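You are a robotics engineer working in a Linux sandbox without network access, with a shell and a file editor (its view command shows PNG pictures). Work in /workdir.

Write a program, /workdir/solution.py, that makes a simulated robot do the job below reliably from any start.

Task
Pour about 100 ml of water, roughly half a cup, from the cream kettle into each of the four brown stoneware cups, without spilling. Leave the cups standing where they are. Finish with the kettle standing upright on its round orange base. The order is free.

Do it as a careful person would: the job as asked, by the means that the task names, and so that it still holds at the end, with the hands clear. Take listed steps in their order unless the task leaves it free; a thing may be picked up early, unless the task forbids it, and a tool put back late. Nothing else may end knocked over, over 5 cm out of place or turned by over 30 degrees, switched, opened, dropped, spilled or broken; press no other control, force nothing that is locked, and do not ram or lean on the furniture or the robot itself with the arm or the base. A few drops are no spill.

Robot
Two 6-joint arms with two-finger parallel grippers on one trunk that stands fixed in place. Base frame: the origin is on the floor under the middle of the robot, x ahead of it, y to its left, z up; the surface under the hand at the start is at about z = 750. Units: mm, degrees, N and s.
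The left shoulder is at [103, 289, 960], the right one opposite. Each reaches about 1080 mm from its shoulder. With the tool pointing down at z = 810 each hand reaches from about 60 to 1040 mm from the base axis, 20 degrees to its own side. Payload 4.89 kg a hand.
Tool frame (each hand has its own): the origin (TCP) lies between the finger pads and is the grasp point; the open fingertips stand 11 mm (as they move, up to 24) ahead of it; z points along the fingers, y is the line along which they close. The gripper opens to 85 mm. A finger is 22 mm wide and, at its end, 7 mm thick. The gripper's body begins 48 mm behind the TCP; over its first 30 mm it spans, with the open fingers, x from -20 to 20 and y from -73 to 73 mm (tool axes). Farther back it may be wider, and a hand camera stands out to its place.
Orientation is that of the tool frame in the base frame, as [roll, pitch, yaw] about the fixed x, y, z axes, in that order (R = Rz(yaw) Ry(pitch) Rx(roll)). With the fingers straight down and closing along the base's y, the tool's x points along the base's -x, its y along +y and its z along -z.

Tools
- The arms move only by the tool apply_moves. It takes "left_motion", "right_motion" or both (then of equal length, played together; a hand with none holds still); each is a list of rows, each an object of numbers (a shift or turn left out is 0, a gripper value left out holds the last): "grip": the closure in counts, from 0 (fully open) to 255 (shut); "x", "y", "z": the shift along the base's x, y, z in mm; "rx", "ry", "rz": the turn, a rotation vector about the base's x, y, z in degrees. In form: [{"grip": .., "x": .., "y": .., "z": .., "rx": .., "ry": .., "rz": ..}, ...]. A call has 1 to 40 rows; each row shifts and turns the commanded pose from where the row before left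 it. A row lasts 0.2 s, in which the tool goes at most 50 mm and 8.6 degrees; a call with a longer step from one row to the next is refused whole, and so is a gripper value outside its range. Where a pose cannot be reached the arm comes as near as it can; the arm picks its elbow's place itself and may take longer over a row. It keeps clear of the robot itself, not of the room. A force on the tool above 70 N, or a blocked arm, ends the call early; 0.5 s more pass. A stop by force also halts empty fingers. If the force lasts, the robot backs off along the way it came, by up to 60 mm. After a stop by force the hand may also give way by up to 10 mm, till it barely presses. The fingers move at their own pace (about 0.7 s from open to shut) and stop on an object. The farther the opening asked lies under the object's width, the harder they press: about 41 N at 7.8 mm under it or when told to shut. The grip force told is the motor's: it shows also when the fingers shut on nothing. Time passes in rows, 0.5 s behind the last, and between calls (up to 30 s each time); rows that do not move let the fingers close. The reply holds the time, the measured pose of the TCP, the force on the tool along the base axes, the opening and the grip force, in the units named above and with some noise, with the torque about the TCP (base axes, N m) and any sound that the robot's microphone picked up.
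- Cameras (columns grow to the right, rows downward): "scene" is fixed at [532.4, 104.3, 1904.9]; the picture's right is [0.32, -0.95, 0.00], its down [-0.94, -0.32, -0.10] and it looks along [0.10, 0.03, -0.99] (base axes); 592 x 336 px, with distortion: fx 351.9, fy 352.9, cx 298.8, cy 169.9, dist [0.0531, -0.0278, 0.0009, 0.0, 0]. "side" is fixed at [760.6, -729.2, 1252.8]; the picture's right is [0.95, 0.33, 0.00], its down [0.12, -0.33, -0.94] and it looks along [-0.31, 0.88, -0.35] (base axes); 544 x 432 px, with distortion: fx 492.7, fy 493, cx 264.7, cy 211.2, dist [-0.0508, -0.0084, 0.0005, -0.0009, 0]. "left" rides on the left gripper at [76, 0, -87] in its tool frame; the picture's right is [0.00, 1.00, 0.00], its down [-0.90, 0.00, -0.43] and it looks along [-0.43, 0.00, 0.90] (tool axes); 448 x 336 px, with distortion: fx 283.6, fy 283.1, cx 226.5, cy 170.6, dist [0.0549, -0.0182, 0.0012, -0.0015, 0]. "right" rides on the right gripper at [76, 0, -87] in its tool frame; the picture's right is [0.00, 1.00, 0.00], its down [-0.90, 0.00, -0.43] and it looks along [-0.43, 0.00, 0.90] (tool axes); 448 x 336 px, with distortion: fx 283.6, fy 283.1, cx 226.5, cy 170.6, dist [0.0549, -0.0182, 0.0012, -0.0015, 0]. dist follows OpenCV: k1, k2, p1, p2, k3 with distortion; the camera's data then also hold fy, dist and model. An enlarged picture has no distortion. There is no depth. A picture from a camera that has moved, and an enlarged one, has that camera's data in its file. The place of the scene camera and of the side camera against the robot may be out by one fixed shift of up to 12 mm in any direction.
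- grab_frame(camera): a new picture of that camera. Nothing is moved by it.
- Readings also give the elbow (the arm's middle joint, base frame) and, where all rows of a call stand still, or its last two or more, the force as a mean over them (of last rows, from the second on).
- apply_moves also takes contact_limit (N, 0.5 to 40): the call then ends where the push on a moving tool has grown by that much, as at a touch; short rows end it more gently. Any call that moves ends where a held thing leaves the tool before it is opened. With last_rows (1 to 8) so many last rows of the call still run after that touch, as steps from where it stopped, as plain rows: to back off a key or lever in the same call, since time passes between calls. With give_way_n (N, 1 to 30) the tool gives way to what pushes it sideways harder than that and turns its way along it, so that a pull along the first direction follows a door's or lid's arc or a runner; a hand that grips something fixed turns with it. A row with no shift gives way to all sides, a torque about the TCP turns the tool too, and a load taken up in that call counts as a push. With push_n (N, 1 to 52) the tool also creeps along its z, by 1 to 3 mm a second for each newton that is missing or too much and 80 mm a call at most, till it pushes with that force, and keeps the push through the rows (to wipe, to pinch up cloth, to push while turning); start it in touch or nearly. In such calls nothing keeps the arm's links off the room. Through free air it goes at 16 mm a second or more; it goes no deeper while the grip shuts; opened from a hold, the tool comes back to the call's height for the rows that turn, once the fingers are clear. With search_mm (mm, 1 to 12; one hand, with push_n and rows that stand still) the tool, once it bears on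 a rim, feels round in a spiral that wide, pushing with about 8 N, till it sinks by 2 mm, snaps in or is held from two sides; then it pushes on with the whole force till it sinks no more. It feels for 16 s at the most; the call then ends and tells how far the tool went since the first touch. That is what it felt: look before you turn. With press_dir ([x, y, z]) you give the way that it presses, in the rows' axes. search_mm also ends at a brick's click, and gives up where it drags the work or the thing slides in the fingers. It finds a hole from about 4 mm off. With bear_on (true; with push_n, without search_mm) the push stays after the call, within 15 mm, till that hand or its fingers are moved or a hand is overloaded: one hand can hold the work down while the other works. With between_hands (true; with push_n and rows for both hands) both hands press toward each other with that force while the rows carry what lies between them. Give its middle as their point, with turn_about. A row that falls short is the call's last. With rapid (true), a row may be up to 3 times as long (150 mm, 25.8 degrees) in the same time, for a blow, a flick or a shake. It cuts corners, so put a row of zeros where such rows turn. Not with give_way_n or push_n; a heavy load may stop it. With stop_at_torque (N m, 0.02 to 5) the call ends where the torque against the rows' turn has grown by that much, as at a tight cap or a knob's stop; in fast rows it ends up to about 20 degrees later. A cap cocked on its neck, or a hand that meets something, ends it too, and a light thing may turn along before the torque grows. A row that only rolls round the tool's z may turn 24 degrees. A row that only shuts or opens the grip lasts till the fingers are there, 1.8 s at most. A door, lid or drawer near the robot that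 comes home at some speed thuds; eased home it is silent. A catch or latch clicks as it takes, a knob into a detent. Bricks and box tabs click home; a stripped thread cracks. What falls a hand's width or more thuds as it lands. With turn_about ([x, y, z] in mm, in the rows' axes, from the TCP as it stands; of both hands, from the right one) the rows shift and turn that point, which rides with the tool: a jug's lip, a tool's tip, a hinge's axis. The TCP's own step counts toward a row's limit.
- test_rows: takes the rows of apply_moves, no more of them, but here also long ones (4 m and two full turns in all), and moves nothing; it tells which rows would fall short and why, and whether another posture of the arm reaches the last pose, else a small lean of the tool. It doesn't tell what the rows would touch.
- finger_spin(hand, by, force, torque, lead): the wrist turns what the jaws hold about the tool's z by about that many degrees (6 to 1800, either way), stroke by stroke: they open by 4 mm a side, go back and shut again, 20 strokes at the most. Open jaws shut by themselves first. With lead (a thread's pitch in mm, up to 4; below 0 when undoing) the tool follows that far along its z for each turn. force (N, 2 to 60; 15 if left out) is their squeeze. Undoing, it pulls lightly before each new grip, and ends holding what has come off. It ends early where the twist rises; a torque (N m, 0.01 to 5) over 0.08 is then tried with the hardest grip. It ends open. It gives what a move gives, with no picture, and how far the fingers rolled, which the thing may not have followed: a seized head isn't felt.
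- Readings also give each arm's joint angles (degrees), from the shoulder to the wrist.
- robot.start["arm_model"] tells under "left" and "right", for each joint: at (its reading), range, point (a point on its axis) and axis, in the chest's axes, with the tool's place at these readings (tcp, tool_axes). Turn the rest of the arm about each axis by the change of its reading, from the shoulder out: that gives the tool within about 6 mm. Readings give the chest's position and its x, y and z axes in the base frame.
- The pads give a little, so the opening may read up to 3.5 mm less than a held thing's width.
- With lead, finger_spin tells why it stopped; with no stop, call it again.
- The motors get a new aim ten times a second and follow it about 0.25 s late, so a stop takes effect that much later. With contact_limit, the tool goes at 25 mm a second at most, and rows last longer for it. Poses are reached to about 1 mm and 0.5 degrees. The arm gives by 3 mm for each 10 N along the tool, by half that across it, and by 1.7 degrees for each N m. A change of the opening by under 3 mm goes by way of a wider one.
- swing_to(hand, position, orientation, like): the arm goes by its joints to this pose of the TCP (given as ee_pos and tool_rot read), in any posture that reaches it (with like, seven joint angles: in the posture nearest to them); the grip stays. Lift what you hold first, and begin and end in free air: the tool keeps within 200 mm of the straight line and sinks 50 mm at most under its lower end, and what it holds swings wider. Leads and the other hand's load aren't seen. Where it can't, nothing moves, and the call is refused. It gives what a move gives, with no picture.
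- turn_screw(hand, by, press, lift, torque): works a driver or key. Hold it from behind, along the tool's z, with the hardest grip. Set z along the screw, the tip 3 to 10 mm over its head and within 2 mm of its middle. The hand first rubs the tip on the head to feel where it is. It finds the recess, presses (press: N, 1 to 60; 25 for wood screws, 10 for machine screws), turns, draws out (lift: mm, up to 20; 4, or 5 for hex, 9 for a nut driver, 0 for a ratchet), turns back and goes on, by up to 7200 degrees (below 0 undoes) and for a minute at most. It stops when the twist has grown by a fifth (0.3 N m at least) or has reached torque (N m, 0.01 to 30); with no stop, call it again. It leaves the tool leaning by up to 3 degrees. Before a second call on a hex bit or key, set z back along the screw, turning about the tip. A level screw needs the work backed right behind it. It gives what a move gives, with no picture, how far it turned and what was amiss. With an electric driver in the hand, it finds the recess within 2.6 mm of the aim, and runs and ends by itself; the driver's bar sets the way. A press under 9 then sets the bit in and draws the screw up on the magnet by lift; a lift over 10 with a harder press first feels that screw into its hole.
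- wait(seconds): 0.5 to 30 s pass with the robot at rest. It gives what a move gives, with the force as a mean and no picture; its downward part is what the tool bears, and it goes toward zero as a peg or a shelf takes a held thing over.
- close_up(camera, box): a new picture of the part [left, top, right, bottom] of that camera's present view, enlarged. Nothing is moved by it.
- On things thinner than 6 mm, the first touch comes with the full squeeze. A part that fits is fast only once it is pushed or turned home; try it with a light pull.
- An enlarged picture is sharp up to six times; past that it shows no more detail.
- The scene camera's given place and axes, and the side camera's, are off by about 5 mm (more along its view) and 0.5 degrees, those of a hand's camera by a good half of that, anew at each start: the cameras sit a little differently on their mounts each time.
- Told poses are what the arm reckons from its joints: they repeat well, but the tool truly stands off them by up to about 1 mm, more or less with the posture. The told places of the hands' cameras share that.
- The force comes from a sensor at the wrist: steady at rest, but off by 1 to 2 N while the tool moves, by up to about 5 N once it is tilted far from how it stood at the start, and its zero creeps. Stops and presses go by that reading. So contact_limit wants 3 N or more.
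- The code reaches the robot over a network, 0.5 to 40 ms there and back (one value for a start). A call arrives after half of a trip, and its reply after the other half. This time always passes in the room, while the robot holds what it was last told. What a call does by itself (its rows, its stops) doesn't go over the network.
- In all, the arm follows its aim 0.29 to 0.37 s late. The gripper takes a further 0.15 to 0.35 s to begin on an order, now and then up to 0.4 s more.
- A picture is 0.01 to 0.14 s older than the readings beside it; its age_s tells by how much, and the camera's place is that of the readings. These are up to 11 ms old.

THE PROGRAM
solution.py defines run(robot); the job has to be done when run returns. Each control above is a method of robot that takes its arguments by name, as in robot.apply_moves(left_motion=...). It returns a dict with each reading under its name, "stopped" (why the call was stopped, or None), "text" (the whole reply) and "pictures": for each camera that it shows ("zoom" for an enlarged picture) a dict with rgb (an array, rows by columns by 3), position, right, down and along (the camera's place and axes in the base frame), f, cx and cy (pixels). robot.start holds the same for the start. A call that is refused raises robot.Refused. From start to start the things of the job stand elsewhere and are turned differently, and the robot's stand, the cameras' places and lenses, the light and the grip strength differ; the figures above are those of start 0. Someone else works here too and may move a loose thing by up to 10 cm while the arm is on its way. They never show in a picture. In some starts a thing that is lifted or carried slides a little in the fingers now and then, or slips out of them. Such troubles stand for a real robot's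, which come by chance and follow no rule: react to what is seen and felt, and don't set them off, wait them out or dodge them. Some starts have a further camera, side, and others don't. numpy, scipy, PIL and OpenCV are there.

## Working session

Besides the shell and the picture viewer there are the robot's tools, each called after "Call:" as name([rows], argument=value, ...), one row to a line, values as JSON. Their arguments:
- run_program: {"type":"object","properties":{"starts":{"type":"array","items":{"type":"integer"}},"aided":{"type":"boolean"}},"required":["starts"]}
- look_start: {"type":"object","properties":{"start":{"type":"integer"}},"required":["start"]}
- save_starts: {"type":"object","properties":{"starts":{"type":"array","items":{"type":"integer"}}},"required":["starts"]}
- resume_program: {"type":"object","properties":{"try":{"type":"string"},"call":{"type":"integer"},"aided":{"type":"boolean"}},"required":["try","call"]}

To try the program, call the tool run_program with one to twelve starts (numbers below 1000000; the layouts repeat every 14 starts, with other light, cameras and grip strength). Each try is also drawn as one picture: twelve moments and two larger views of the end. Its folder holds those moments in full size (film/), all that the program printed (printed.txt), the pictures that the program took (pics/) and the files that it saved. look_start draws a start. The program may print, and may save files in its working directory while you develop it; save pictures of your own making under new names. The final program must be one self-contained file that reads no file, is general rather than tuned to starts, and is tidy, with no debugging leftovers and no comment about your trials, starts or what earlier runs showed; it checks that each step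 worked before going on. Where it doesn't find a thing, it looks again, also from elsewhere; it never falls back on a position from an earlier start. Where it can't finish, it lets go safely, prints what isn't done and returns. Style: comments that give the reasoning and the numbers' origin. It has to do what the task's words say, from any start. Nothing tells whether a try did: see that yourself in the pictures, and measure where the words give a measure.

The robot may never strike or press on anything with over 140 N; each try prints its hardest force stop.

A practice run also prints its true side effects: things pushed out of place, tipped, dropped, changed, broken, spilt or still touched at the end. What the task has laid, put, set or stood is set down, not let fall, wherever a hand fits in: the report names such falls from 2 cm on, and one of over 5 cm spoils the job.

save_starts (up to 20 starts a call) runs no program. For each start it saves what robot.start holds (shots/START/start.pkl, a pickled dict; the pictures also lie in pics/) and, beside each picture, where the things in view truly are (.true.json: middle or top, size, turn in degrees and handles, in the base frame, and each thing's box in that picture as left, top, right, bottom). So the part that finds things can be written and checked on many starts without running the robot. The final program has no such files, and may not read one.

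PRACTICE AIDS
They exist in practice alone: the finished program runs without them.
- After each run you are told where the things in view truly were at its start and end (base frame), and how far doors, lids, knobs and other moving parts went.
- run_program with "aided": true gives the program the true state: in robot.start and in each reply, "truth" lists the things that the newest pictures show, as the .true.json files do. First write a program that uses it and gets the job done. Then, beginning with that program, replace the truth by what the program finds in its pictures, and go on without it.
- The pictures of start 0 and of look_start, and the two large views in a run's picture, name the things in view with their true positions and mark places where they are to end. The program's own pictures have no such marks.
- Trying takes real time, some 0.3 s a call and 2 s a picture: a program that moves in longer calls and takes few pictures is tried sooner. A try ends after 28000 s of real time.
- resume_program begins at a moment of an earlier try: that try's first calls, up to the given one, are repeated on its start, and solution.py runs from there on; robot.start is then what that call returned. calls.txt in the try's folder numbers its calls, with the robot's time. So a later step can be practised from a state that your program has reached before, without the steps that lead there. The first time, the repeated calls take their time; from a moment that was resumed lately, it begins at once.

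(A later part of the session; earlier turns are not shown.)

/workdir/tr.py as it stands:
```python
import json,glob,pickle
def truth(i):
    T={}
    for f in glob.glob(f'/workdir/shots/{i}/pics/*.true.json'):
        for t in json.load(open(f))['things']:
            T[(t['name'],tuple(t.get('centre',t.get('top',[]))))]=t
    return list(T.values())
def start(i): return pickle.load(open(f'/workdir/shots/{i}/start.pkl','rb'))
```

```bash
cd /workdir; python3 -c "
from tr import *
import cv2,numpy as np
ims=[]
for i in range(20):
    s=start(i)
    T=json.load(open(f'shots/{i}/pics/000_side.true.json'))['things']
    k=[t for t in T if t['name']=='electric kettle' and 'box' in t]
    if not k: continue
    b=k[0]['box']; cx,cy=(b[0]+b[2])/2,(b[1]+b[3])/2; r=max(b[2]-b[0],b[3]-b[1])*0.6
    im=cv2.getRectSubPix(s['pictures']['side']['rgb'][:,:,::-1].copy(),(int(2*r),int(2*r)),(cx,cy))
    im=cv2.resize(im,(350,350),interpolation=cv2.INTER_CUBIC)
    im=(255*(im/255.)**0.65).astype(np.uint8)
    cv2.putText(im,str(i),(5,25),0,1,(0,255,0),2)
    ims.append(im)
while len(ims)%5: ims.append(ims[0]*0)
cv2.imwrite('v/a.png',np.vstack([np.hstack(ims[i:i+5]) for i in range(0,len(ims),5)]))
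ims=[(255*(start(i)['pictures']['side']['rgb'][:,:,::-1]/255.)**0.65).astype(np.uint8) for i in [1,6,8,9,11,15]]
cv2.imwrite('v/b.png',np.vstack([np.hstack(ims[i:i+3]) for i in range(0,len(ims),3)]))
"
```

```text
(no output)
```

View /workdir/v/a.png

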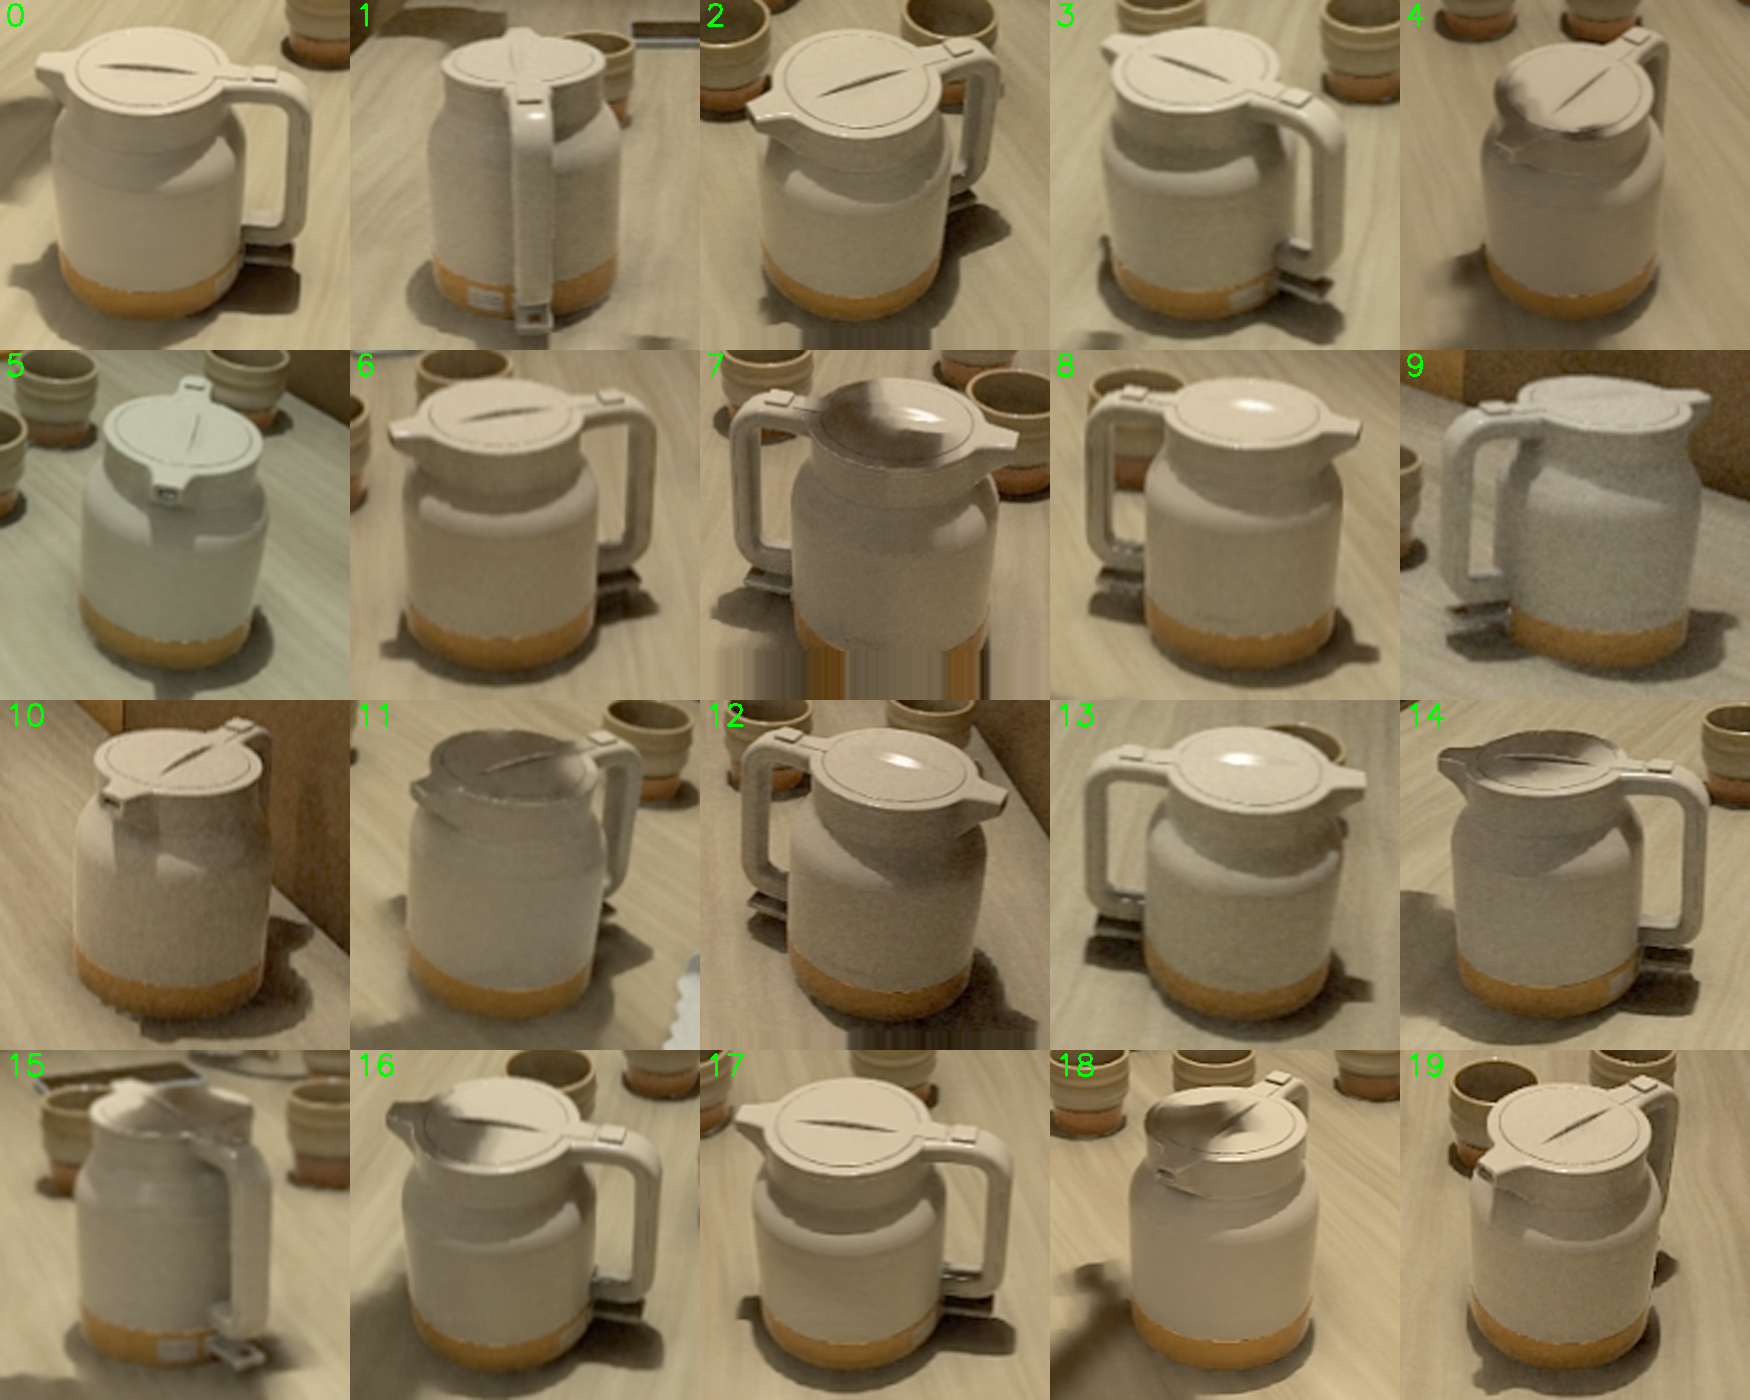

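View /workdir/v/b.png

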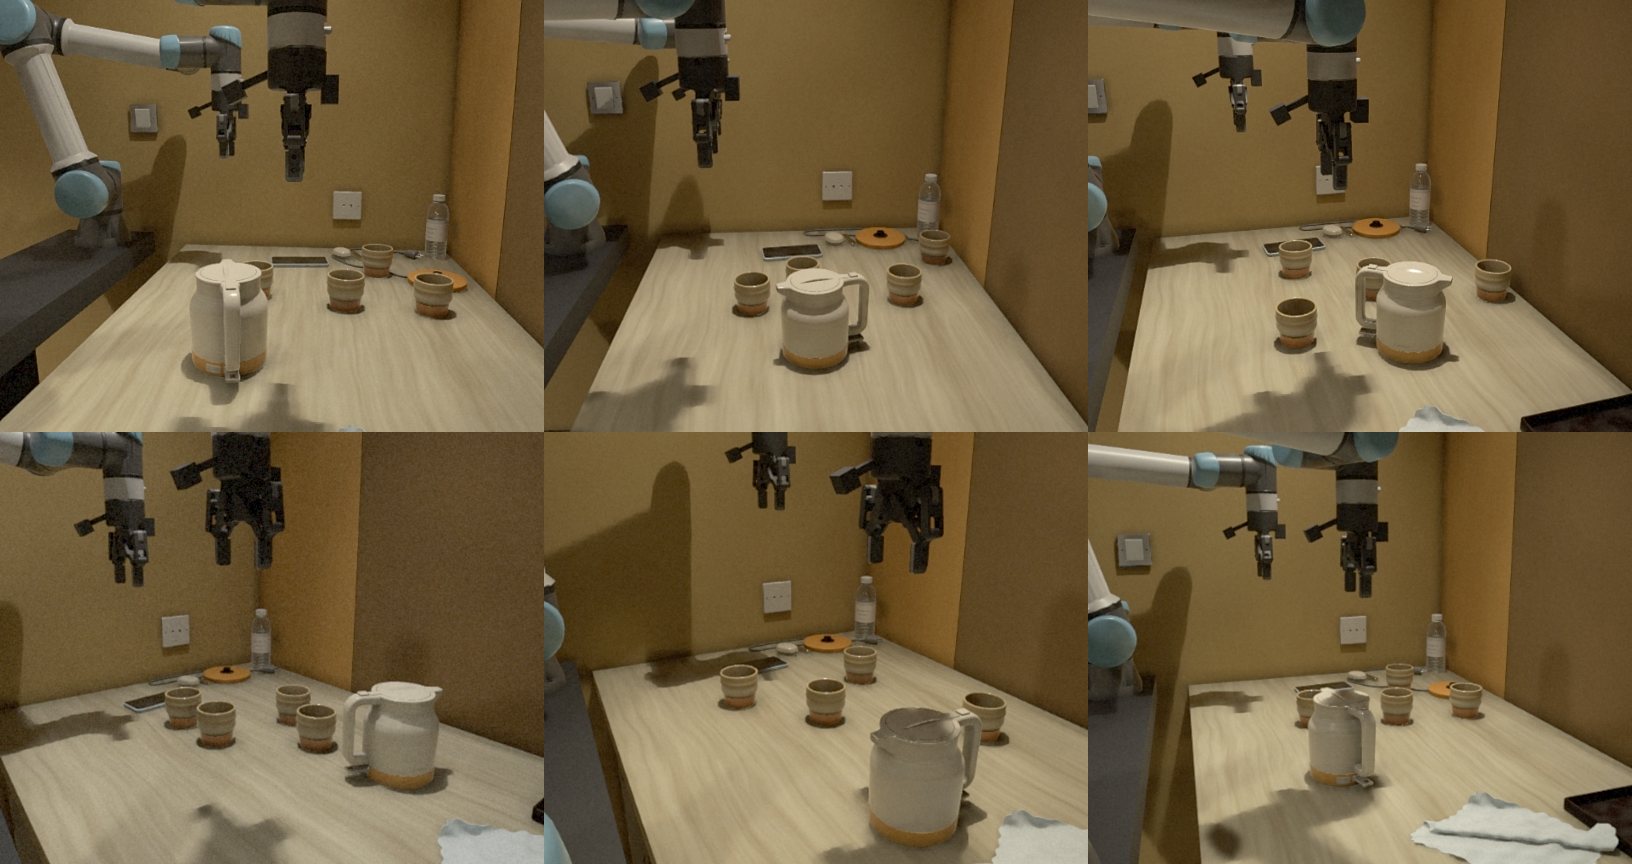

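```bash
cd /workdir; cat > lib0.py <<'E'
import numpy as np, cv2, pickle, time
from scipy.spatial.transform import Rotation as Rot
def rot(v): return Rot.from_rotvec(np.asarray(v,float),degrees=True).as_matrix()
def rvec(R): return Rot.from_matrix(R).as_rotvec(degrees=True)
def rpy(a): return Rot.from_euler('xyz',a,degrees=True).as_matrix()
def unit(a): a=np.radians(a); return np.array([np.cos(a),np.sin(a),0])
def toolR(head,pitch,flip=False):
    # tool z toward heading, pitched down; tool x (camera) up/forward unless flip
    h=unit(head); c,s=np.cos(np.radians(pitch)),np.sin(np.radians(pitch))
    z=h*c-np.array([0,0,s]); x=h*s+np.array([0,0,c])
    if flip: x=-x
    return np.column_stack([x,np.cross(z,x),z])
def project(p,P):
    d=np.asarray(P,float)-p['position']; z=d@p['along']; x=d@p['right']/z; y=d@p['down']/z
    if 'dist' in p:
        k1,k2,p1,p2,k3=p['dist']; r=x*x+y*y; g=1+k1*r+k2*r*r+k3*r**3
        x,y=x*g+2*p1*x*y+p2*(r+2*x*x), y*g+p1*(r+2*y*y)+2*p2*x*y
    return np.stack([p['f']*x+p['cx'],p.get('fy',p['f'])*y+p['cy']],-1)
class Bot:
    def __init__(s,robot):
        s.r=robot; s.last=robot.start; s.cmd={}
        for h in('left','right'): s.sync(h)
    def pose(s,h): return np.array(s.last[h+'_ee_pos'],float),rpy(s.last[h+'_tool_rot'])
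    def sync(s,h): s.cmd[h]=s.pose(h)
    def path(s,h,poses,**kw):
        rows=[]; p,R=s.cmd[h]
        for q,Q in poses:
            d=q-p; w=rvec(Q@R.T); rows.append(dict(zip(('x','y','z','rx','ry','rz'),map(float,[*d,*w])))); p,R=q,Q
        for i in range(0,len(rows),40):
            s.last=s.r.apply_moves(**{h+'_motion':rows[i:i+40]},**kw)
            if s.last['stopped']:
                print('STOP',s.last['stopped']); s.sync(h); return s.last
        s.cmd[h]=(p,R); return s.last
    def go(s,h,q,Q=None,v=40,w=8,about=None,**kw):
        p,R=s.cmd[h]; Q=R if Q is None else Q; q=np.asarray(q,float)
        a=np.zeros(3) if about is None else about
        rv=rvec(Q@R.T); n=int(max(1,np.ceil(np.linalg.norm(q-p)/v),np.ceil(np.linalg.norm(rv)/w)))
        P=[]
        for t in np.arange(1,n+1)/n:
            Rt=rot(rv*t)@R; P.append(((p+R@a)*(1-t)+(q+Q@a)*t-Rt@a,Rt))
        return s.path(h,P,**kw)
    def grip(s,h,g):
        s.last=s.r.apply_moves(**{h+'_motion':[{'grip':g}]}); return s.last
    def wait(s,t): s.last=s.r.wait(seconds=t); return s.last
    def frame(s,c): 
        s.rep=s.r.grab_frame(camera=c); return s.rep['pictures'][c]
    def zoom(s,c,ref,P,rad):
        u=project(ref,P); r=rad*ref['f']/((np.asarray(P)-ref['position'])@ref['along']); H,W=ref['rgb'].shape[:2]
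        box=[max(0,u[0]-r),max(0,u[1]-r),min(W,u[0]+r),min(H,u[1]+r)]
        s.rep=s.r.close_up(camera=c,box=[int(b) for b in box]); return s.rep['pictures']['zoom']
def things(rep,name): return [t for t in rep['truth'] if t['name']==name] if isinstance(rep['truth'],list) else [t for t in rep['truth']['things'] if t['name']==name]
E
cat > e1.py <<'E'
def run(robot):
    b=Bot(robot); st=robot.start; out={}
    print(st['truth'])
    k=things(st,'electric kettle')[0]; K=np.array(k['centre'])
    cups=[np.array(t['centre']) for t in things(st,'stoneware cup')]
    base=np.array([t for t in things(st,'kettle base') if 'top' in t][0]['top'])
    P=st['pictures']
    t=time.time()
    out['side_k']=b.zoom('side',P['side'],K,110); print(b.rep['text'],time.time()-t); print({a:(v if a!='rgb' else v.shape) for a,v in out['side_k'].items()})
    out['scene_k']=b.zoom('scene',P['scene'],K,130)
    c=min(cups,key=lambda c:c[1])
    out['side_c']=b.zoom('side',P['side'],c,60)
    out['scene_c']=b.zoom('scene',P['scene'],c,100)
    out['side_b']=b.zoom('side',P['side'],base,100)
    out['scene_b']=b.zoom('scene',P['scene'],base,150)
    t=time.time()
    r=b.go('right',[K[0]-20,K[1],1060],toolR(0,90,True)); print(r['text'],list(r['pictures']),r.keys(),time.time()-t)
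    out['hand_k']=b.frame('right')
    out['hand_kz']=b.zoom('right',out['hand_k'],[K[0],K[1],897],100)
    b.go('right',[c[0],c[1],1060]);b.go('right',[c[0],c[1],960])
    out['hand_c']=b.frame('right')
    b.go('right',[450,-400,1100])
    b.go('left',[base[0]-20,base[1]-50,1060]); b.go('left',[base[0]-20,base[1]-50,940]);
    out['hand_b']=b.frame('left')
    out['scene']=b.frame('scene')
    for i in range(3): print(b.wait(2)['text'])
    print(b.last)
    print(robot.test_rows(left_motion=[{'x':100},{'x':400}]))
    out['truth']=st['truth']
    pickle.dump(out,open('e1.pkl','wb'))
E
cat lib0.py e1.py > solution.py
```

```text
(no output)
```

Call:
run_program(starts=[13], aided=true)

```text
start 13: the program ran to its end; ended at 18 s after 21 calls; force stops 0; side effects: none; picture: runs/002_start13/film.png
truly, at the start (base frame, mm): electric kettle middle [755.0, -17.0, 824.0], turned -177.0 degrees; stoneware cup middle [939.0, 123.0, 785.0], turned -49.0 degrees; stoneware cup middle [794.0, 158.0, 785.0], turned -124.0 degrees; stoneware cup middle [469.0, 148.0, 785.0], turned -90.0 degrees; stoneware cup middle [524.0, -88.0, 785.0], turned -131.0 degrees; kettle base top [812.0, 505.0, 766.0], turned -90.0 degrees; kettle lid button middle [699.0, -20.0, 898.0], slid to -0.0 (shut 0.0, open 3.0); kettle lid middle [771.0, -16.0, 896.0], turned to 0.0 degrees (shut 0.0, open 80.0); mobile phone middle [563.0, 429.0, 755.0], turned -84.0 degrees; kettle switch middle [693.0, -20.0, 765.0], turned to -0.0 degrees (shut 0.0, open 14.0); earbud case lid middle [682.0, 496.0, 770.0], turned to -0.0 degrees (shut 0.0, open 100.0); earbud case middle [682.0, 496.0, 757.0], turned -66.0 degrees
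truly, at the end (base frame, mm): electric kettle middle [755.0, -17.0, 824.0], turned -177.0 degrees; stoneware cup middle [939.0, 123.0, 785.0], turned -49.0 degrees; stoneware cup middle [794.0, 158.0, 785.0], turned -124.0 degrees; stoneware cup middle [469.0, 148.0, 785.0], turned -90.0 degrees; stoneware cup middle [524.0, -88.0, 785.0], turned -131.0 degrees; kettle base top [812.0, 505.0, 766.0], turned -90.0 degrees; bottle cap middle [950.0, 523.0, 924.0], turned -52.0 degrees; water bottle middle [950.0, 523.0, 839.0], turned -52.0 degrees; earbud case lid middle [682.0, 496.0, 770.0], turned to -0.0 degrees (shut 0.0, open 100.0); kettle base middle [812.0, 505.0, 764.0], turned -90.0 degrees; lipstick middle [724.0, 503.0, 755.0], turned -74.0 degrees; earbud case middle [682.0, 496.0, 757.0], turned -66.0 degrees; kettle cord middle [744.0, 565.0, 753.0]; kettle plug middle [934.0, 466.0, 761.0], turned -120.0 degrees; mobile phone middle [563.0, 429.0, 755.0], turned -84.0 degrees; cleaning cloth middle [645.0, -411.0, 755.0], its own corners [[497.0, -362.0, 751.0], [633.0, -545.0, 751.0], [775.0, -464.0, 775.0], [644.0, -292.0, 773.0]], 66% lying open
truly, parts that move: kettle lid button slides from 0 (shut) to 3 (open) mm: -0 at the start, -0 to -0 on the way, -0 at the end; kettle lid turns from 0 (shut) to 80 (open) degrees: 0 at the start, 0 to 0 on the way, 0 at the end; kettle switch turns from 0 (shut) to 14 (open) degrees: -0 at the start, -0 to -0 on the way, -0 at the end; earbud case lid turns from 0 (shut) to 100 (open) degrees: -0 at the start, -0 to -0 on the way, -0 at the end
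0, 124.0, 147.0], 'yaw': -177.0, 'tilt': 0, 'foot_top_z': [750.0, 897.0], 'handles': [[676.0, -21.0, 838.0]]}, {'name': 'stoneware cup', 'centre': [939.0, 123.0, 785.0], 'size': [75.0, 77.0, 71.0], 'yaw': -49.0, 'tilt': 0, 'foot_top_z': [750.0, 821.0]}, {'name': 'stoneware cup', 'centre': [794.0, 158.0, 785.0], 'size': [75.0, 77.0, 71.0], 'yaw': -124.0, 'tilt': 0, 'foot_top_z': [750.0, 821.0]}, {'name': 'stoneware cup', 'centre': [469.0, 148.0, 785.0], 'size': [75.0, 77.0, 71.0], 'yaw': -90.0, 'tilt': 0, 'foot_top_z': [750.0, 821.0]}, {'name': 'stoneware cup', 'centre': [524.0, -88.0, 785.0], 'size': [75.0, 77.0, 71.0], 'yaw': -131.0, 'tilt': 0, 'foot_top_z': [750.0, 821.0]}, {'name': 'kettle base', 'top': [812.0, 505.0, 766.0], 'size': [124.0, 124.0], 'yaw': -90.0}, {'name': 'bottle cap', 'centre': [950.0, 523.0, 924.0], 'size': [31.0, 31.0, 14.0], 'yaw': -52.0, 'tilt': 0, 'foot_top_z': [917.0, 931.0]}, {'name': 'water bottle', 'centre': [950.0, 523.0, 839.0], 'size': [58.0, 58.0, 178.0], 'yaw': -52.0, 'tilt': 0, 'foot_top_z': [750.0, 928.0]}, {'name': 'earbud case lid', 'centre': [682.0, 496.0, 770.0], 'handles': [[661.0, 487.0, 768.0]], 'moves': 'turns', 'axis': [-0.41, 0.91, 0.0], 'pivot': [704.0, 506.0, 764.0], 'now': -0.0, 'shut_open': [0.0, 100.0]}, {'name': 'kettle base', 'centre': [812.0, 505.0, 764.0], 'size': [138.0, 138.0, 29.0], 'yaw': -90.0, 'tilt': 0, 'foot_top_z': [750.0, 779.0]}, {'name': 'lipstick', 'centre': [724.0, 503.0, 755.0], 'size': [74.0, 15.0, 11.0], 'yaw': -74.0, 'tilt': 0, 'foot_top_z': [750.0, 761.0]}, {'name': 'earbud case', 'centre': [682.0, 496.0, 757.0], 'size': [62.0, 46.0, 14.0], 'yaw': -66.0, 'tilt': 0, 'foot_top_z': [750.0, 764.0]}, {'name': 'kettle cord', 'centre': [744.0, 565.0, 753.0], 'corners': [[879.0, 553.0, 753.0], [612.0, 586.0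, 753.0], [606.0, 561.0, 753.0], [904.0, 483.0, 762.0]], 'top_z': 762.0}, {'name': 'kettle plug', 'centre': [934.0, 466.0, 761.0], 'size': [35.0, 23.0, 67.0], 'yaw': -120.0, 'tilt': 90, 'foot_top_z': [750.0, 773.0]}, {'name': 'mobile phone', 'centre': [563.0, 429.0, 755.0], 'size': [76.0, 156.0, 10.0], 'yaw': -84.0, 'tilt': 0, 'foot_top_z': [750.0, 760.0]}, {'name': 'cleaning cloth', 'centre': [645.0, -411.0, 755.0], 'corners': [[775.0, -464.0, 775.0], [648.0, -292.0, 772.0], [497.0, -362.0, 751.0], [633.0, -545.0, 751.0]], 'top_z': 775.0, 'own_corners': [[497.0, -362.0, 751.0], [633.0, -545.0, 751.0], [775.0, -464.0, 775.0], [644.0, -292.0, 773.0]], 'lies_open': 0.66}], 'pictures': {}}
```

```bash
cd /workdir; ls -R runs/002_start13 | head -70; cat runs/002_start13/calls.txt | cut -c1-200; cut -c1-700 runs/002_start13/printed.txt | sed -n '2,60p;90,200p'
```

```text
runs/002_start13:
calls.txt
e1.pkl
film
film.png
pics
printed.txt
solution.py

runs/002_start13/film:
00_0s.png
01_0s.png
02_5s.png
03_5s.png
04_11s.png
05_11s.png
06_11s.png
07_11s.png
08_18s.png
09_18s.png
10_18s.png
11_18s.png

runs/002_start13/pics:
000_left.json
000_left.png
000_right.json
000_right.png
000_scene.json
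000_scene.png
000_side.json
000_side.png
001_zoom.json
001_zoom.png
002_zoom.json
002_zoom.png
003_zoom.json
003_zoom.png
004_zoom.json
004_zoom.png
005_zoom.json
005_zoom.png
006_zoom.json
006_zoom.png
008_right.json
008_right.png
009_zoom.json
009_zoom.png
013_right.json
013_right.png
018_left.json
018_left.png
019_scene.json
019_scene.png
1 0.1 s close_up
2 0.1 s close_up
3 0.1 s close_up
4 0.1 s close_up
5 0.1 s close_up
6 0.1 s close_up
7 2.2 s apply_moves
8 2.2 s grab_frame
9 2.2 s close_up
10 4.0 s apply_moves
11 5.2 s apply_moves
12 5.2 s grab_frame
13 7.6 s apply_moves
14 9.9 s apply_moves
15 10.8 s apply_moves
16 10.9 s grab_frame
17 10.9 s grab_frame
18 13.4 s wait
19 15.9 s wait
20 18.4 s wait
21 18.4 s test_rows
3.06 times; it has an f, cx and cy of its own 1.1683175563812256
{'position': array([ 812.4, -599.6, 1238.7]), 'right': array([0.9671, 0.2545, 0.    ]), 'down': array([ 0.0961, -0.3652, -0.9259]), 'along': array([-0.2356,  0.8955, -0.3777]), 'f': 1346.6, 'cx': 90.9, 'cy': -106.5, 'age_s': 0.047, 'rgb': (435, 544, 3)}
time_s: 2.2
left_ee_pos: [523.2, 299.0, 1120.3]
left_tool_rot: [180.0, 0.0, 180.0]
left_wrist_force: [0.5, 0.0, 0.4]
left_torque: [0.01, 0.06, 0.0]
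left_grip_width: 85.1
left_grip_force: 0.0
left_joint angles: [-1.6, -4.3, 0.0, 97.4, 93.2, 90.0, -1.6]
left_elbow: [29.1, 411.9, 1384.0]
right_ee_pos: [734.6, -17.2, 1060.8]
right_tool_rot: [-179.9, -0.2, 180.0]
right_wrist_force: [-0.4, -0.3, -0.1]
right_torque: [0.04, -0.06, -0.02]
right_grip_width: 85.1
right_grip_force: 0.1
right_joint angles: [21.0, 42.0, 0.0, 44.0, 85.8, 90.0, 21.0]
right_elbow: [322.8, -311.0, 1275.9]
right joints allow a turn about the tool's z of: [150.0, -190.0]
chest position: [-0.1, 0.0, 960.1]
chest axes: [[1.0, 0.0001, 0.0001], [-0.0001, 1.0, 0.0], [-0.0001, 0.0, 1.0]] [] dict_keys(['stopped', 'text', 'time_s', 'left_ee_pos', 'left_tool_rot', 'left_wrist_force', 'left_torque', 'left_grip_width', 'left_grip_force', 'left_joint angles', 'left_elbow', 'right_ee_pos', 'right_tool_rot', 'right_wrist_force', 'right_torque', 'right_grip_width', 'right_grip_force', 'right_joint angles', 'right_elbow', "right joints allow a turn about the tool's z of", 'chest position', 'chest axes', 'truth', 'pictures']) 2.1071224212646484
STOP stopped in row 8 (left hand): the arm was blocked; the commanded pose is now the measured one
STOP stopped in row 3 (left hand): the arm was blocked (forearm on something outside); the commanded pose is now the measured one
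time_s: 13.4
left_ee_pos: [770.2, 436.6, 1053.3]
left_tool_rot: [-179.9, -0.3, 179.8]
left_wrist_force: [0.1, 0.0, 0.3]
left_mean force: [-0.01, -0.12, 0.02]
left_torque: [-0.02, 0.03, 0.01]
left_grip_width: 85.1
left_grip_force: 0.0
left_joint angles: [-12.3, 29.4, 0.0, 65.7, 94.8, 89.9, -12.5]
left_elbow: [265.0, 457.0, 1330.0]
right_ee_pos: [449.9, -401.0, 1100.5]
right_tool_rot: [179.9, -0.1, -180.0]
right_wrist_force: [0.0, -0.2, 0.5]
right_mean force: [-0.34, -0.32, 0.53]
right_torque: [0.02, -0.01, -0.01]
right_grip_width: 85.1
right_grip_force: 0.1
right_joint angles: [-17.2, -17.0, 0.0, 110.4, 93.3, 90.0, -17.2]
right_elbow: [-55.9, -377.1, 1366.0]
the left forearm leant on something, up to 13 N
chest position: [-0.1, -0.3, 960.1]
chest axes: [[1.0, 0.0, 0.0001], [0.0, 1.0, 0.0003], [-0.0001, -0.0003, 1.0]]
stops so far: 2
time_s: 15.9
left_ee_pos: [770.3, 436.6, 1053.3]
left_tool_rot: [-179.9, -0.3, 179.8]
left_wrist_force: [0.0, -0.3, -0.1]
left_mean force: [0.0, -0.18, -0.06]
left_torque: [0.03, 0.0, 0.01]
left_grip_width: 85.1
left_grip_force: 0.1
left_joint angles: [-12.3, 29.4, 0.0, 65.7, 94.8, 89.9, -12.5]
left_elbow: [265.0, 457.0, 1330.0]
right_ee_pos: [449.9, -401.0, 1100.5]
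right_tool_rot: [179.9, -0.1, -180.0]
right_elbow: [-55.9, -377.1, 1366.0]
the left forearm leant on something, up to 8 N
chest position: [-0.1, -0.3, 960.1]
chest axes: [[1.0, 0.0, 0.0001], [0.0, 1.0, 0.0003], [-0.0001, -0.0003, 1.0]]
stops so far: 2
{'stopped': None, 'text': 'time_s: 18.4\nleft_ee_pos: [770.3, 436.6, 1053.3]\nleft_tool_rot: [-179.9, -0.3, 179.8]\nleft_wrist_force: [-0.1, -0.2, 0.0]\nleft_mean force: [-0.02, -0.26, -0.08]\nleft_torque: [0.02, -0.02, 0.0]\nleft_grip_width: 85.1\nleft_grip_force: 0.1\nleft_joint angles: [-12.3, 29.4, 0.0, 65.7, 94.8, 89.9, -12.5]\nleft_elbow: [265.0, 457.0, 1330.0]\nright_ee_pos: [449.9, -401.0, 1100.5]\nright_tool_rot: [179.9, -0.1, -180.0]\nright_wrist_force: [-0.2, 0.3, 0.4]\nright_mean force: [-0.09, -0.03, 0.62]\nright_torque: [-0.05, -0.03, 0.0]\nright_grip_width: 85.1\nright_grip_force: 0.0\nright_joint angles: [-17.2, -17.0, 0.0, 110.4, 93.3, 90.0, -17.2]\nright_elbow: [-55.9, -377
{'stopped': None, 'text': 'left hand would fall short: row 2 (row 2: joint 3 at its end (1 is at the shoulder); short by 354.0 mm and 0.0 degrees; no clear posture reaches the last pose from here)', 'left hand would fall short': 'row 2 (row 2: joint 3 at its end (1 is at the shoulder); short by 354.0 mm and 0.0 degrees; no clear posture reaches the last pose from here)', 'truth': [{'name': 'electric kettle', 'centre': [755.0, -17.0, 824.0], 'size': [172.0, 124.0, 147.0], 'yaw': -177.0, 'tilt': 0, 'foot_top_z': [750.0, 897.0], 'handles': [[676.0, -21.0, 838.0]]}, {'name': 'stoneware cup', 'centre': [939.0, 123.0, 785.0], 'size': [75.0, 77.0, 71.0], 'yaw': -49.0, 'tilt': 0, 'foot_top_z': [750.
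```

```bash
cd /workdir; cat > vw.py <<'E'
import cv2,numpy as np
def gam(im,g=0.7): return (255*(im/255.)**g).astype(np.uint8)
def sheet(ims,fn,cols=3,w=540,h=430,g=0.7,labels=None):
    out=[]
    for i,im in enumerate(ims):
        if im.ndim==2: im=np.dstack([im]*3)
        s=min(w/im.shape[1],h/im.shape[0]); im=cv2.resize(np.ascontiguousarray(im),None,fx=s,fy=s,interpolation=cv2.INTER_AREA if s<1 else cv2.INTER_CUBIC)
        c=np.zeros((h,w,3),np.uint8); c[:im.shape[0],:im.shape[1]]=gam(im[:h,:w,::-1],g)
        if labels is not None: cv2.putText(c,str(labels[i]),(3,15),0,0.5,(0,255,0),1)
        out.append(c)
    while len(out)%cols: out.append(out[0]*0)
    cv2.imwrite(fn,np.vstack([np.hstack(out[i:i+cols]) for i in range(0,len(out),cols)]))
E
python3 -c "
import pickle;from vw import *
o=pickle.load(open('runs/002_start13/e1.pkl','rb'))
ks=['side_k','scene_k','hand_kz','side_c','scene_c','hand_c','side_b','scene_b','hand_b']
print([o[k]['rgb'].shape for k in ks])
sheet([o[k]['rgb'] for k in ks],'v/a.png')
"
```

```text
[(435, 544, 3), (335, 592, 3), (333, 448, 3), (435, 544, 3), (335, 592, 3), (336, 448, 3), (435, 544, 3), (335, 592, 3), (336, 448, 3)]
```

View /workdir/v/a.png

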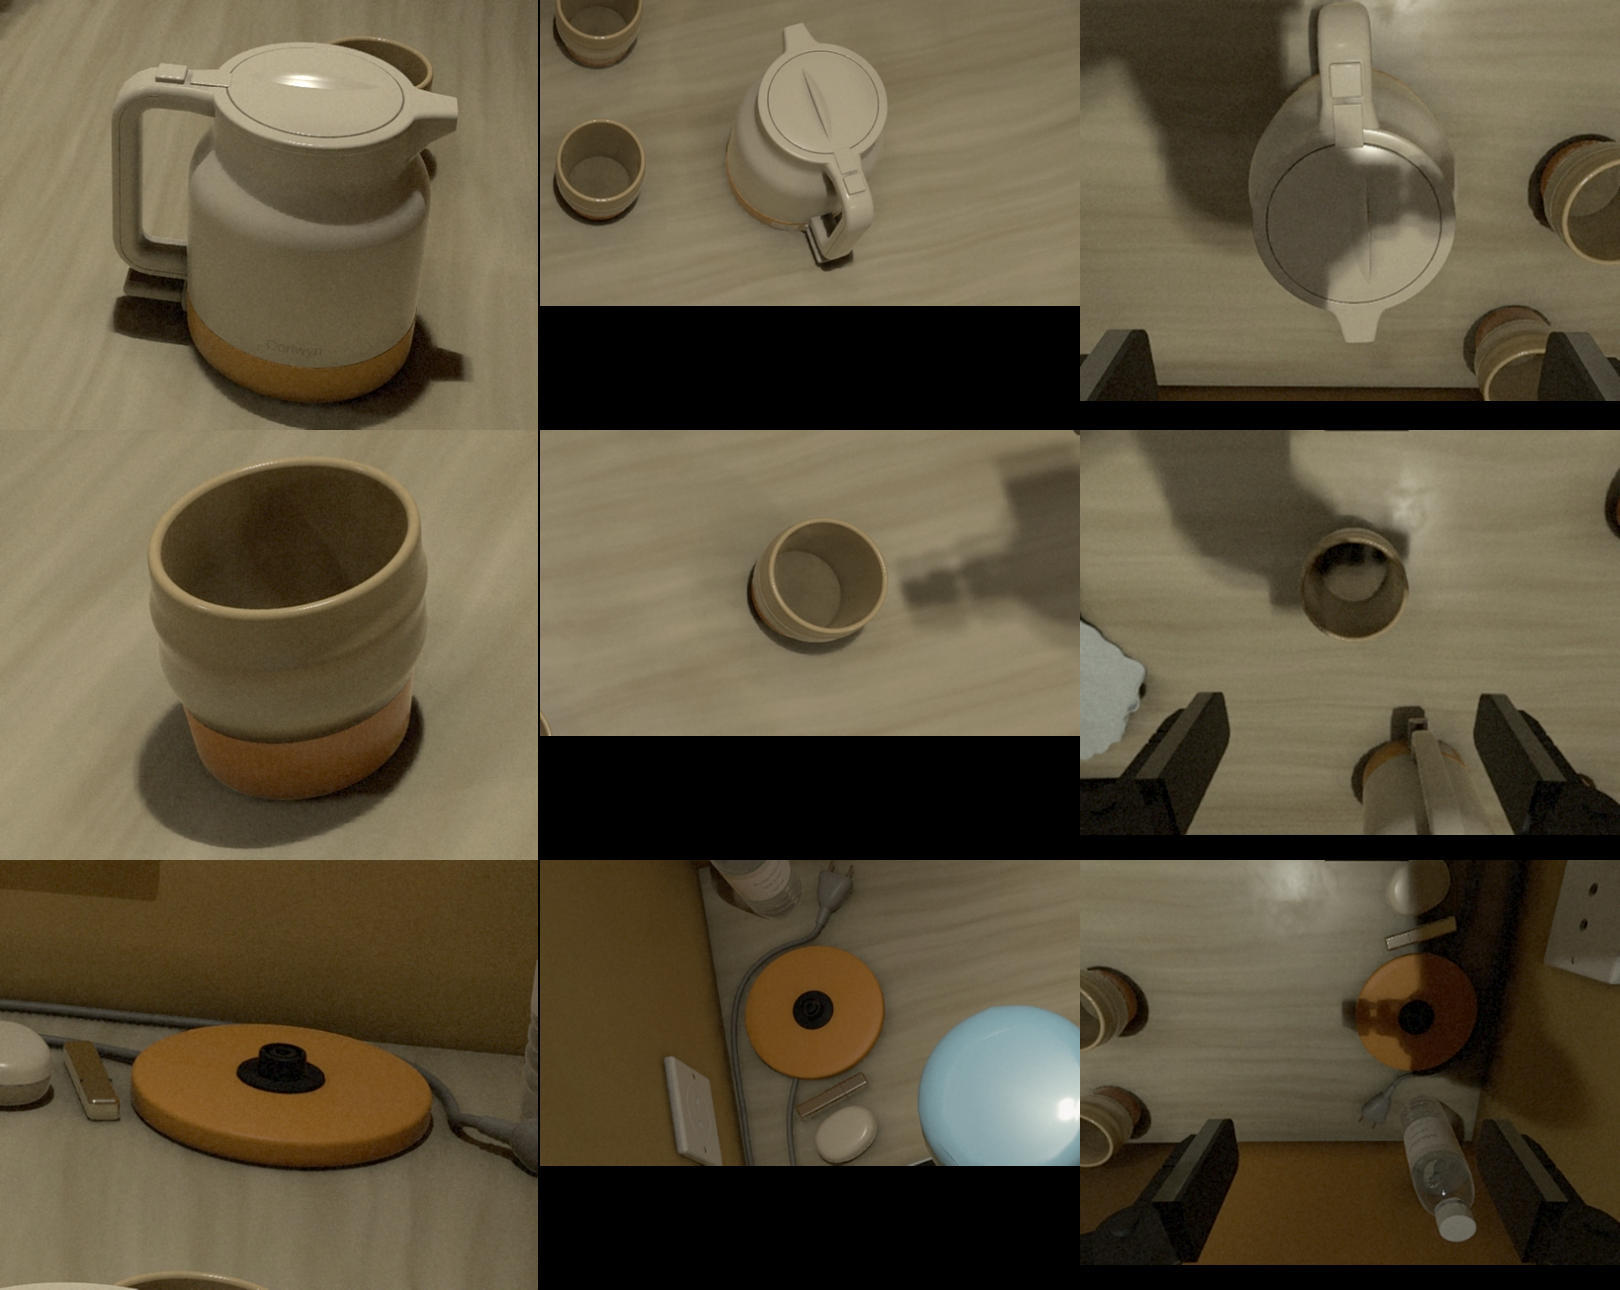

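```bash
cd /workdir; cat >> vw.py <<'E'
from lib0 import project,unit
def rect(p,O,U,V,ur,vr,s=4,grid=10):
    us=np.arange(ur[0],ur[1],1/s); vs=np.arange(vr[1],vr[0],-1/s)
    P=np.asarray(O,float)+us[None,:,None]*np.asarray(U,float)+vs[:,None,None]*np.asarray(V,float)
    m=project(p,P).astype(np.float32); im=cv2.remap(p['rgb'],m[...,0],m[...,1],cv2.INTER_CUBIC)
    if grid:
        for u in range(int(np.ceil(ur[0]/grid))*grid,int(ur[1]),grid):
            for v in range(int(np.ceil(vr[0]/grid))*grid,int(vr[1]),grid):
                cv2.circle(im,(int(round((u-ur[0])*s)),int(round((vr[1]-v)*s))),2 if u%(5*grid)==0 and v%(5*grid)==0 else 1,(255,0,0) if u==0 or v==0 else (0,255,255),-1)
    return im
E
python3 -c "
import pickle;from vw import *
o=pickle.load(open('runs/002_start13/e1.pkl','rb'))
U=unit(-177); V=unit(-87)
a=rect(o['side_k'],[755,-17,750],U,[0,0,1],(-100,100),(-30,170))
b=rect(o['hand_kz'],[755,-17,897],U,V,(-100,100),(-100,100))
sheet([a,b],'v/a.png',2,800,800)
from tr import *
sheet([rect(start(i)['pictures']['scene'],[0,0,750],[0,-1,0],[1,0,0],(-750,850),(100,1150),0.55,50) for i in (14,12,15,4)],'v/b.png',2,880,578)
"
```

```text
(no output)
```

View /workdir/v/a.png

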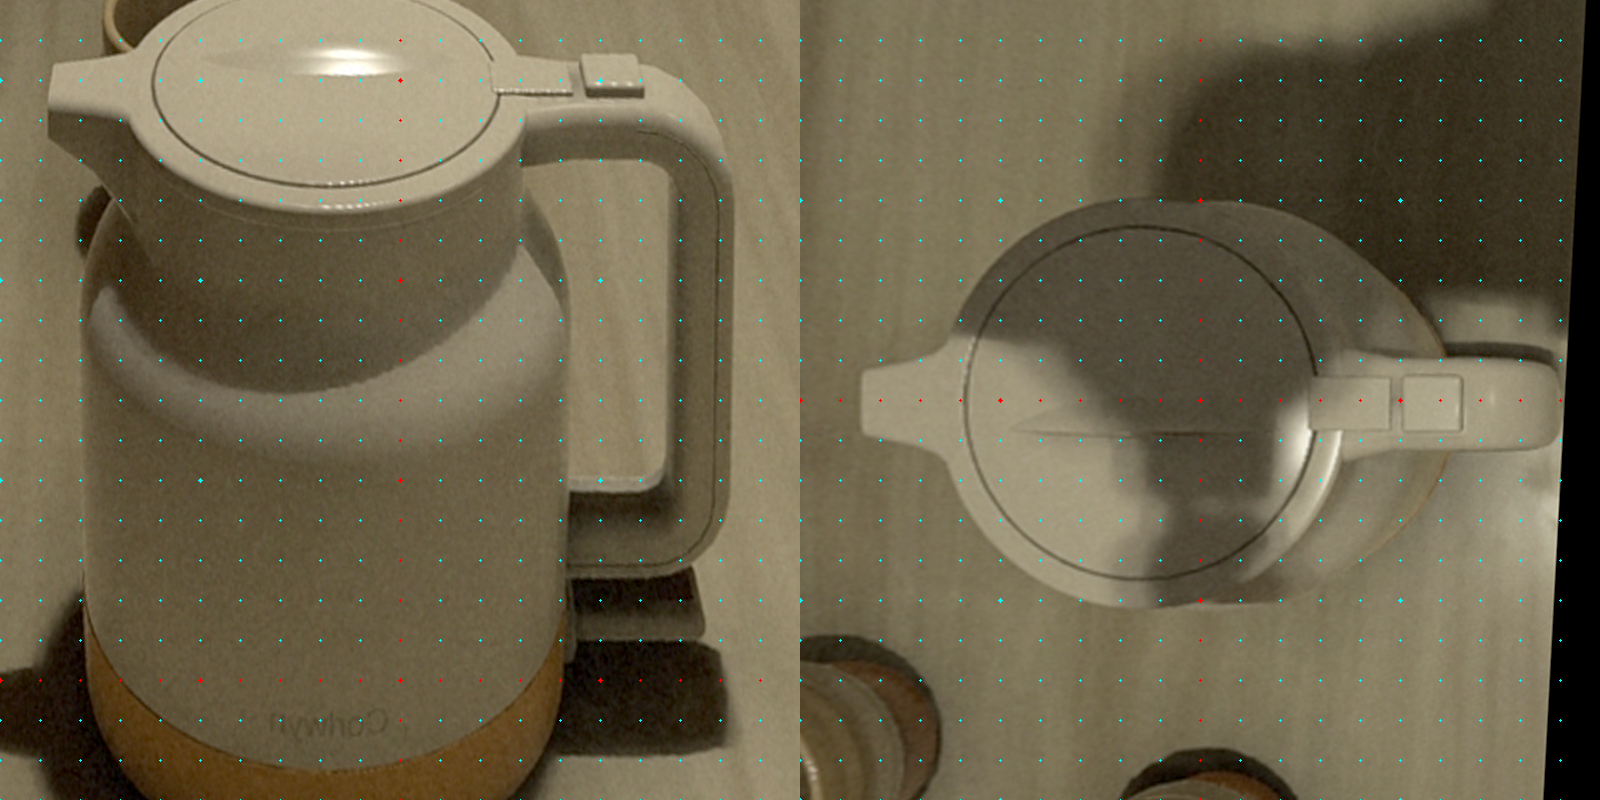

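View /workdir/v/b.png

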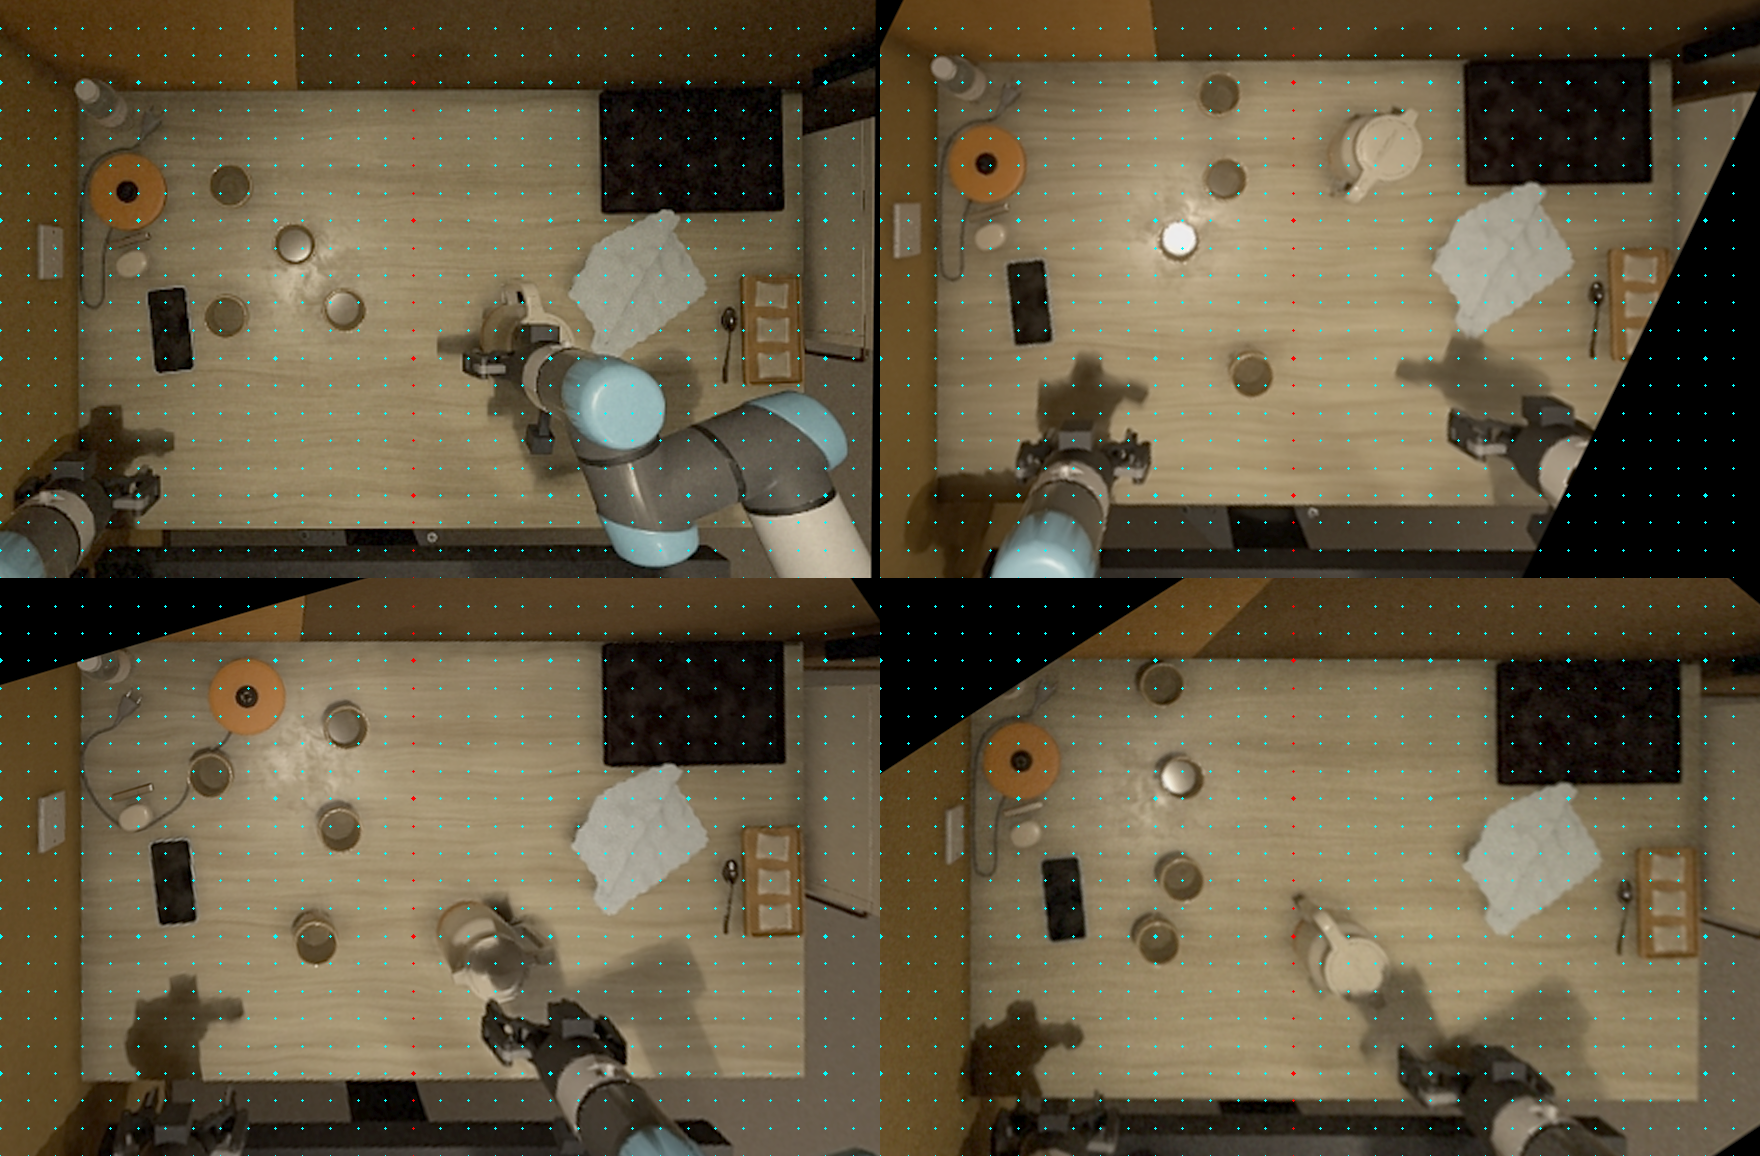

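```bash
cd /workdir; cat > e2.py <<'E'
def run(robot):
    b=Bot(robot); st=robot.start; out={}
    k=things(st,'electric kettle')[0]; yaw=k['yaw']; U=unit(yaw); A=np.array([*k['centre'][:2],750.])-16*U
    head=yaw+180; pitch=30; Z=np.array([0,0,1.])
    def log(tag,t=4):
        r=b.wait(t); out[tag]=b.frame('left'); out[tag]['rep']={a:v for a,v in r.items() if a!='pictures'}
        p=np.array(r['left_ee_pos']); out[tag+'_s']=b.zoom('side',st['pictures']['side'],p+60*unit(head)-50*Z,170)
        kk=things(b.rep,'electric kettle')
        print(tag,r['time_s'],r['left_ee_pos'],r['left_tool_rot'],'F',r['left_mean force'],'T',r['left_torque'],r['left_grip_width'],r['left_grip_force'],'R',r['right_mean force'],[{a:v for a,v in x.items() if a not in('name','size','box','handles')} for x in kk])
    b.go('right',[450,-450,1100])
    b.go('left',[560,150,1080],toolR(-90,90,True)); print(b.last['left_joint angles'])
    b.go('left',[560,50,1080],toolR(head,90)); print(b.last['left_joint angles'])
    R=toolR(head,pitch); G=A+82*U+140*Z
    b.go('left',G-R[:,2]*70,R); print(b.last['left_joint angles'])
    log('pre')
    b.grip('left',100)
    b.go('left',G,v=15); b.grip('left',255); log('grip')
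    b.go('left',G+25*Z,v=5); log('lift'); log('lift2',20)
    for i in range(20): r=b.wait(5); print(r['time_s'],r['left_mean force'],r['right_mean force'],r['left_torque'])
    log('lift3')
    pickle.dump(out,open('e.pkl','wb'))
E
cat lib0.py e2.py > solution.py
```

```text
(no output)
```

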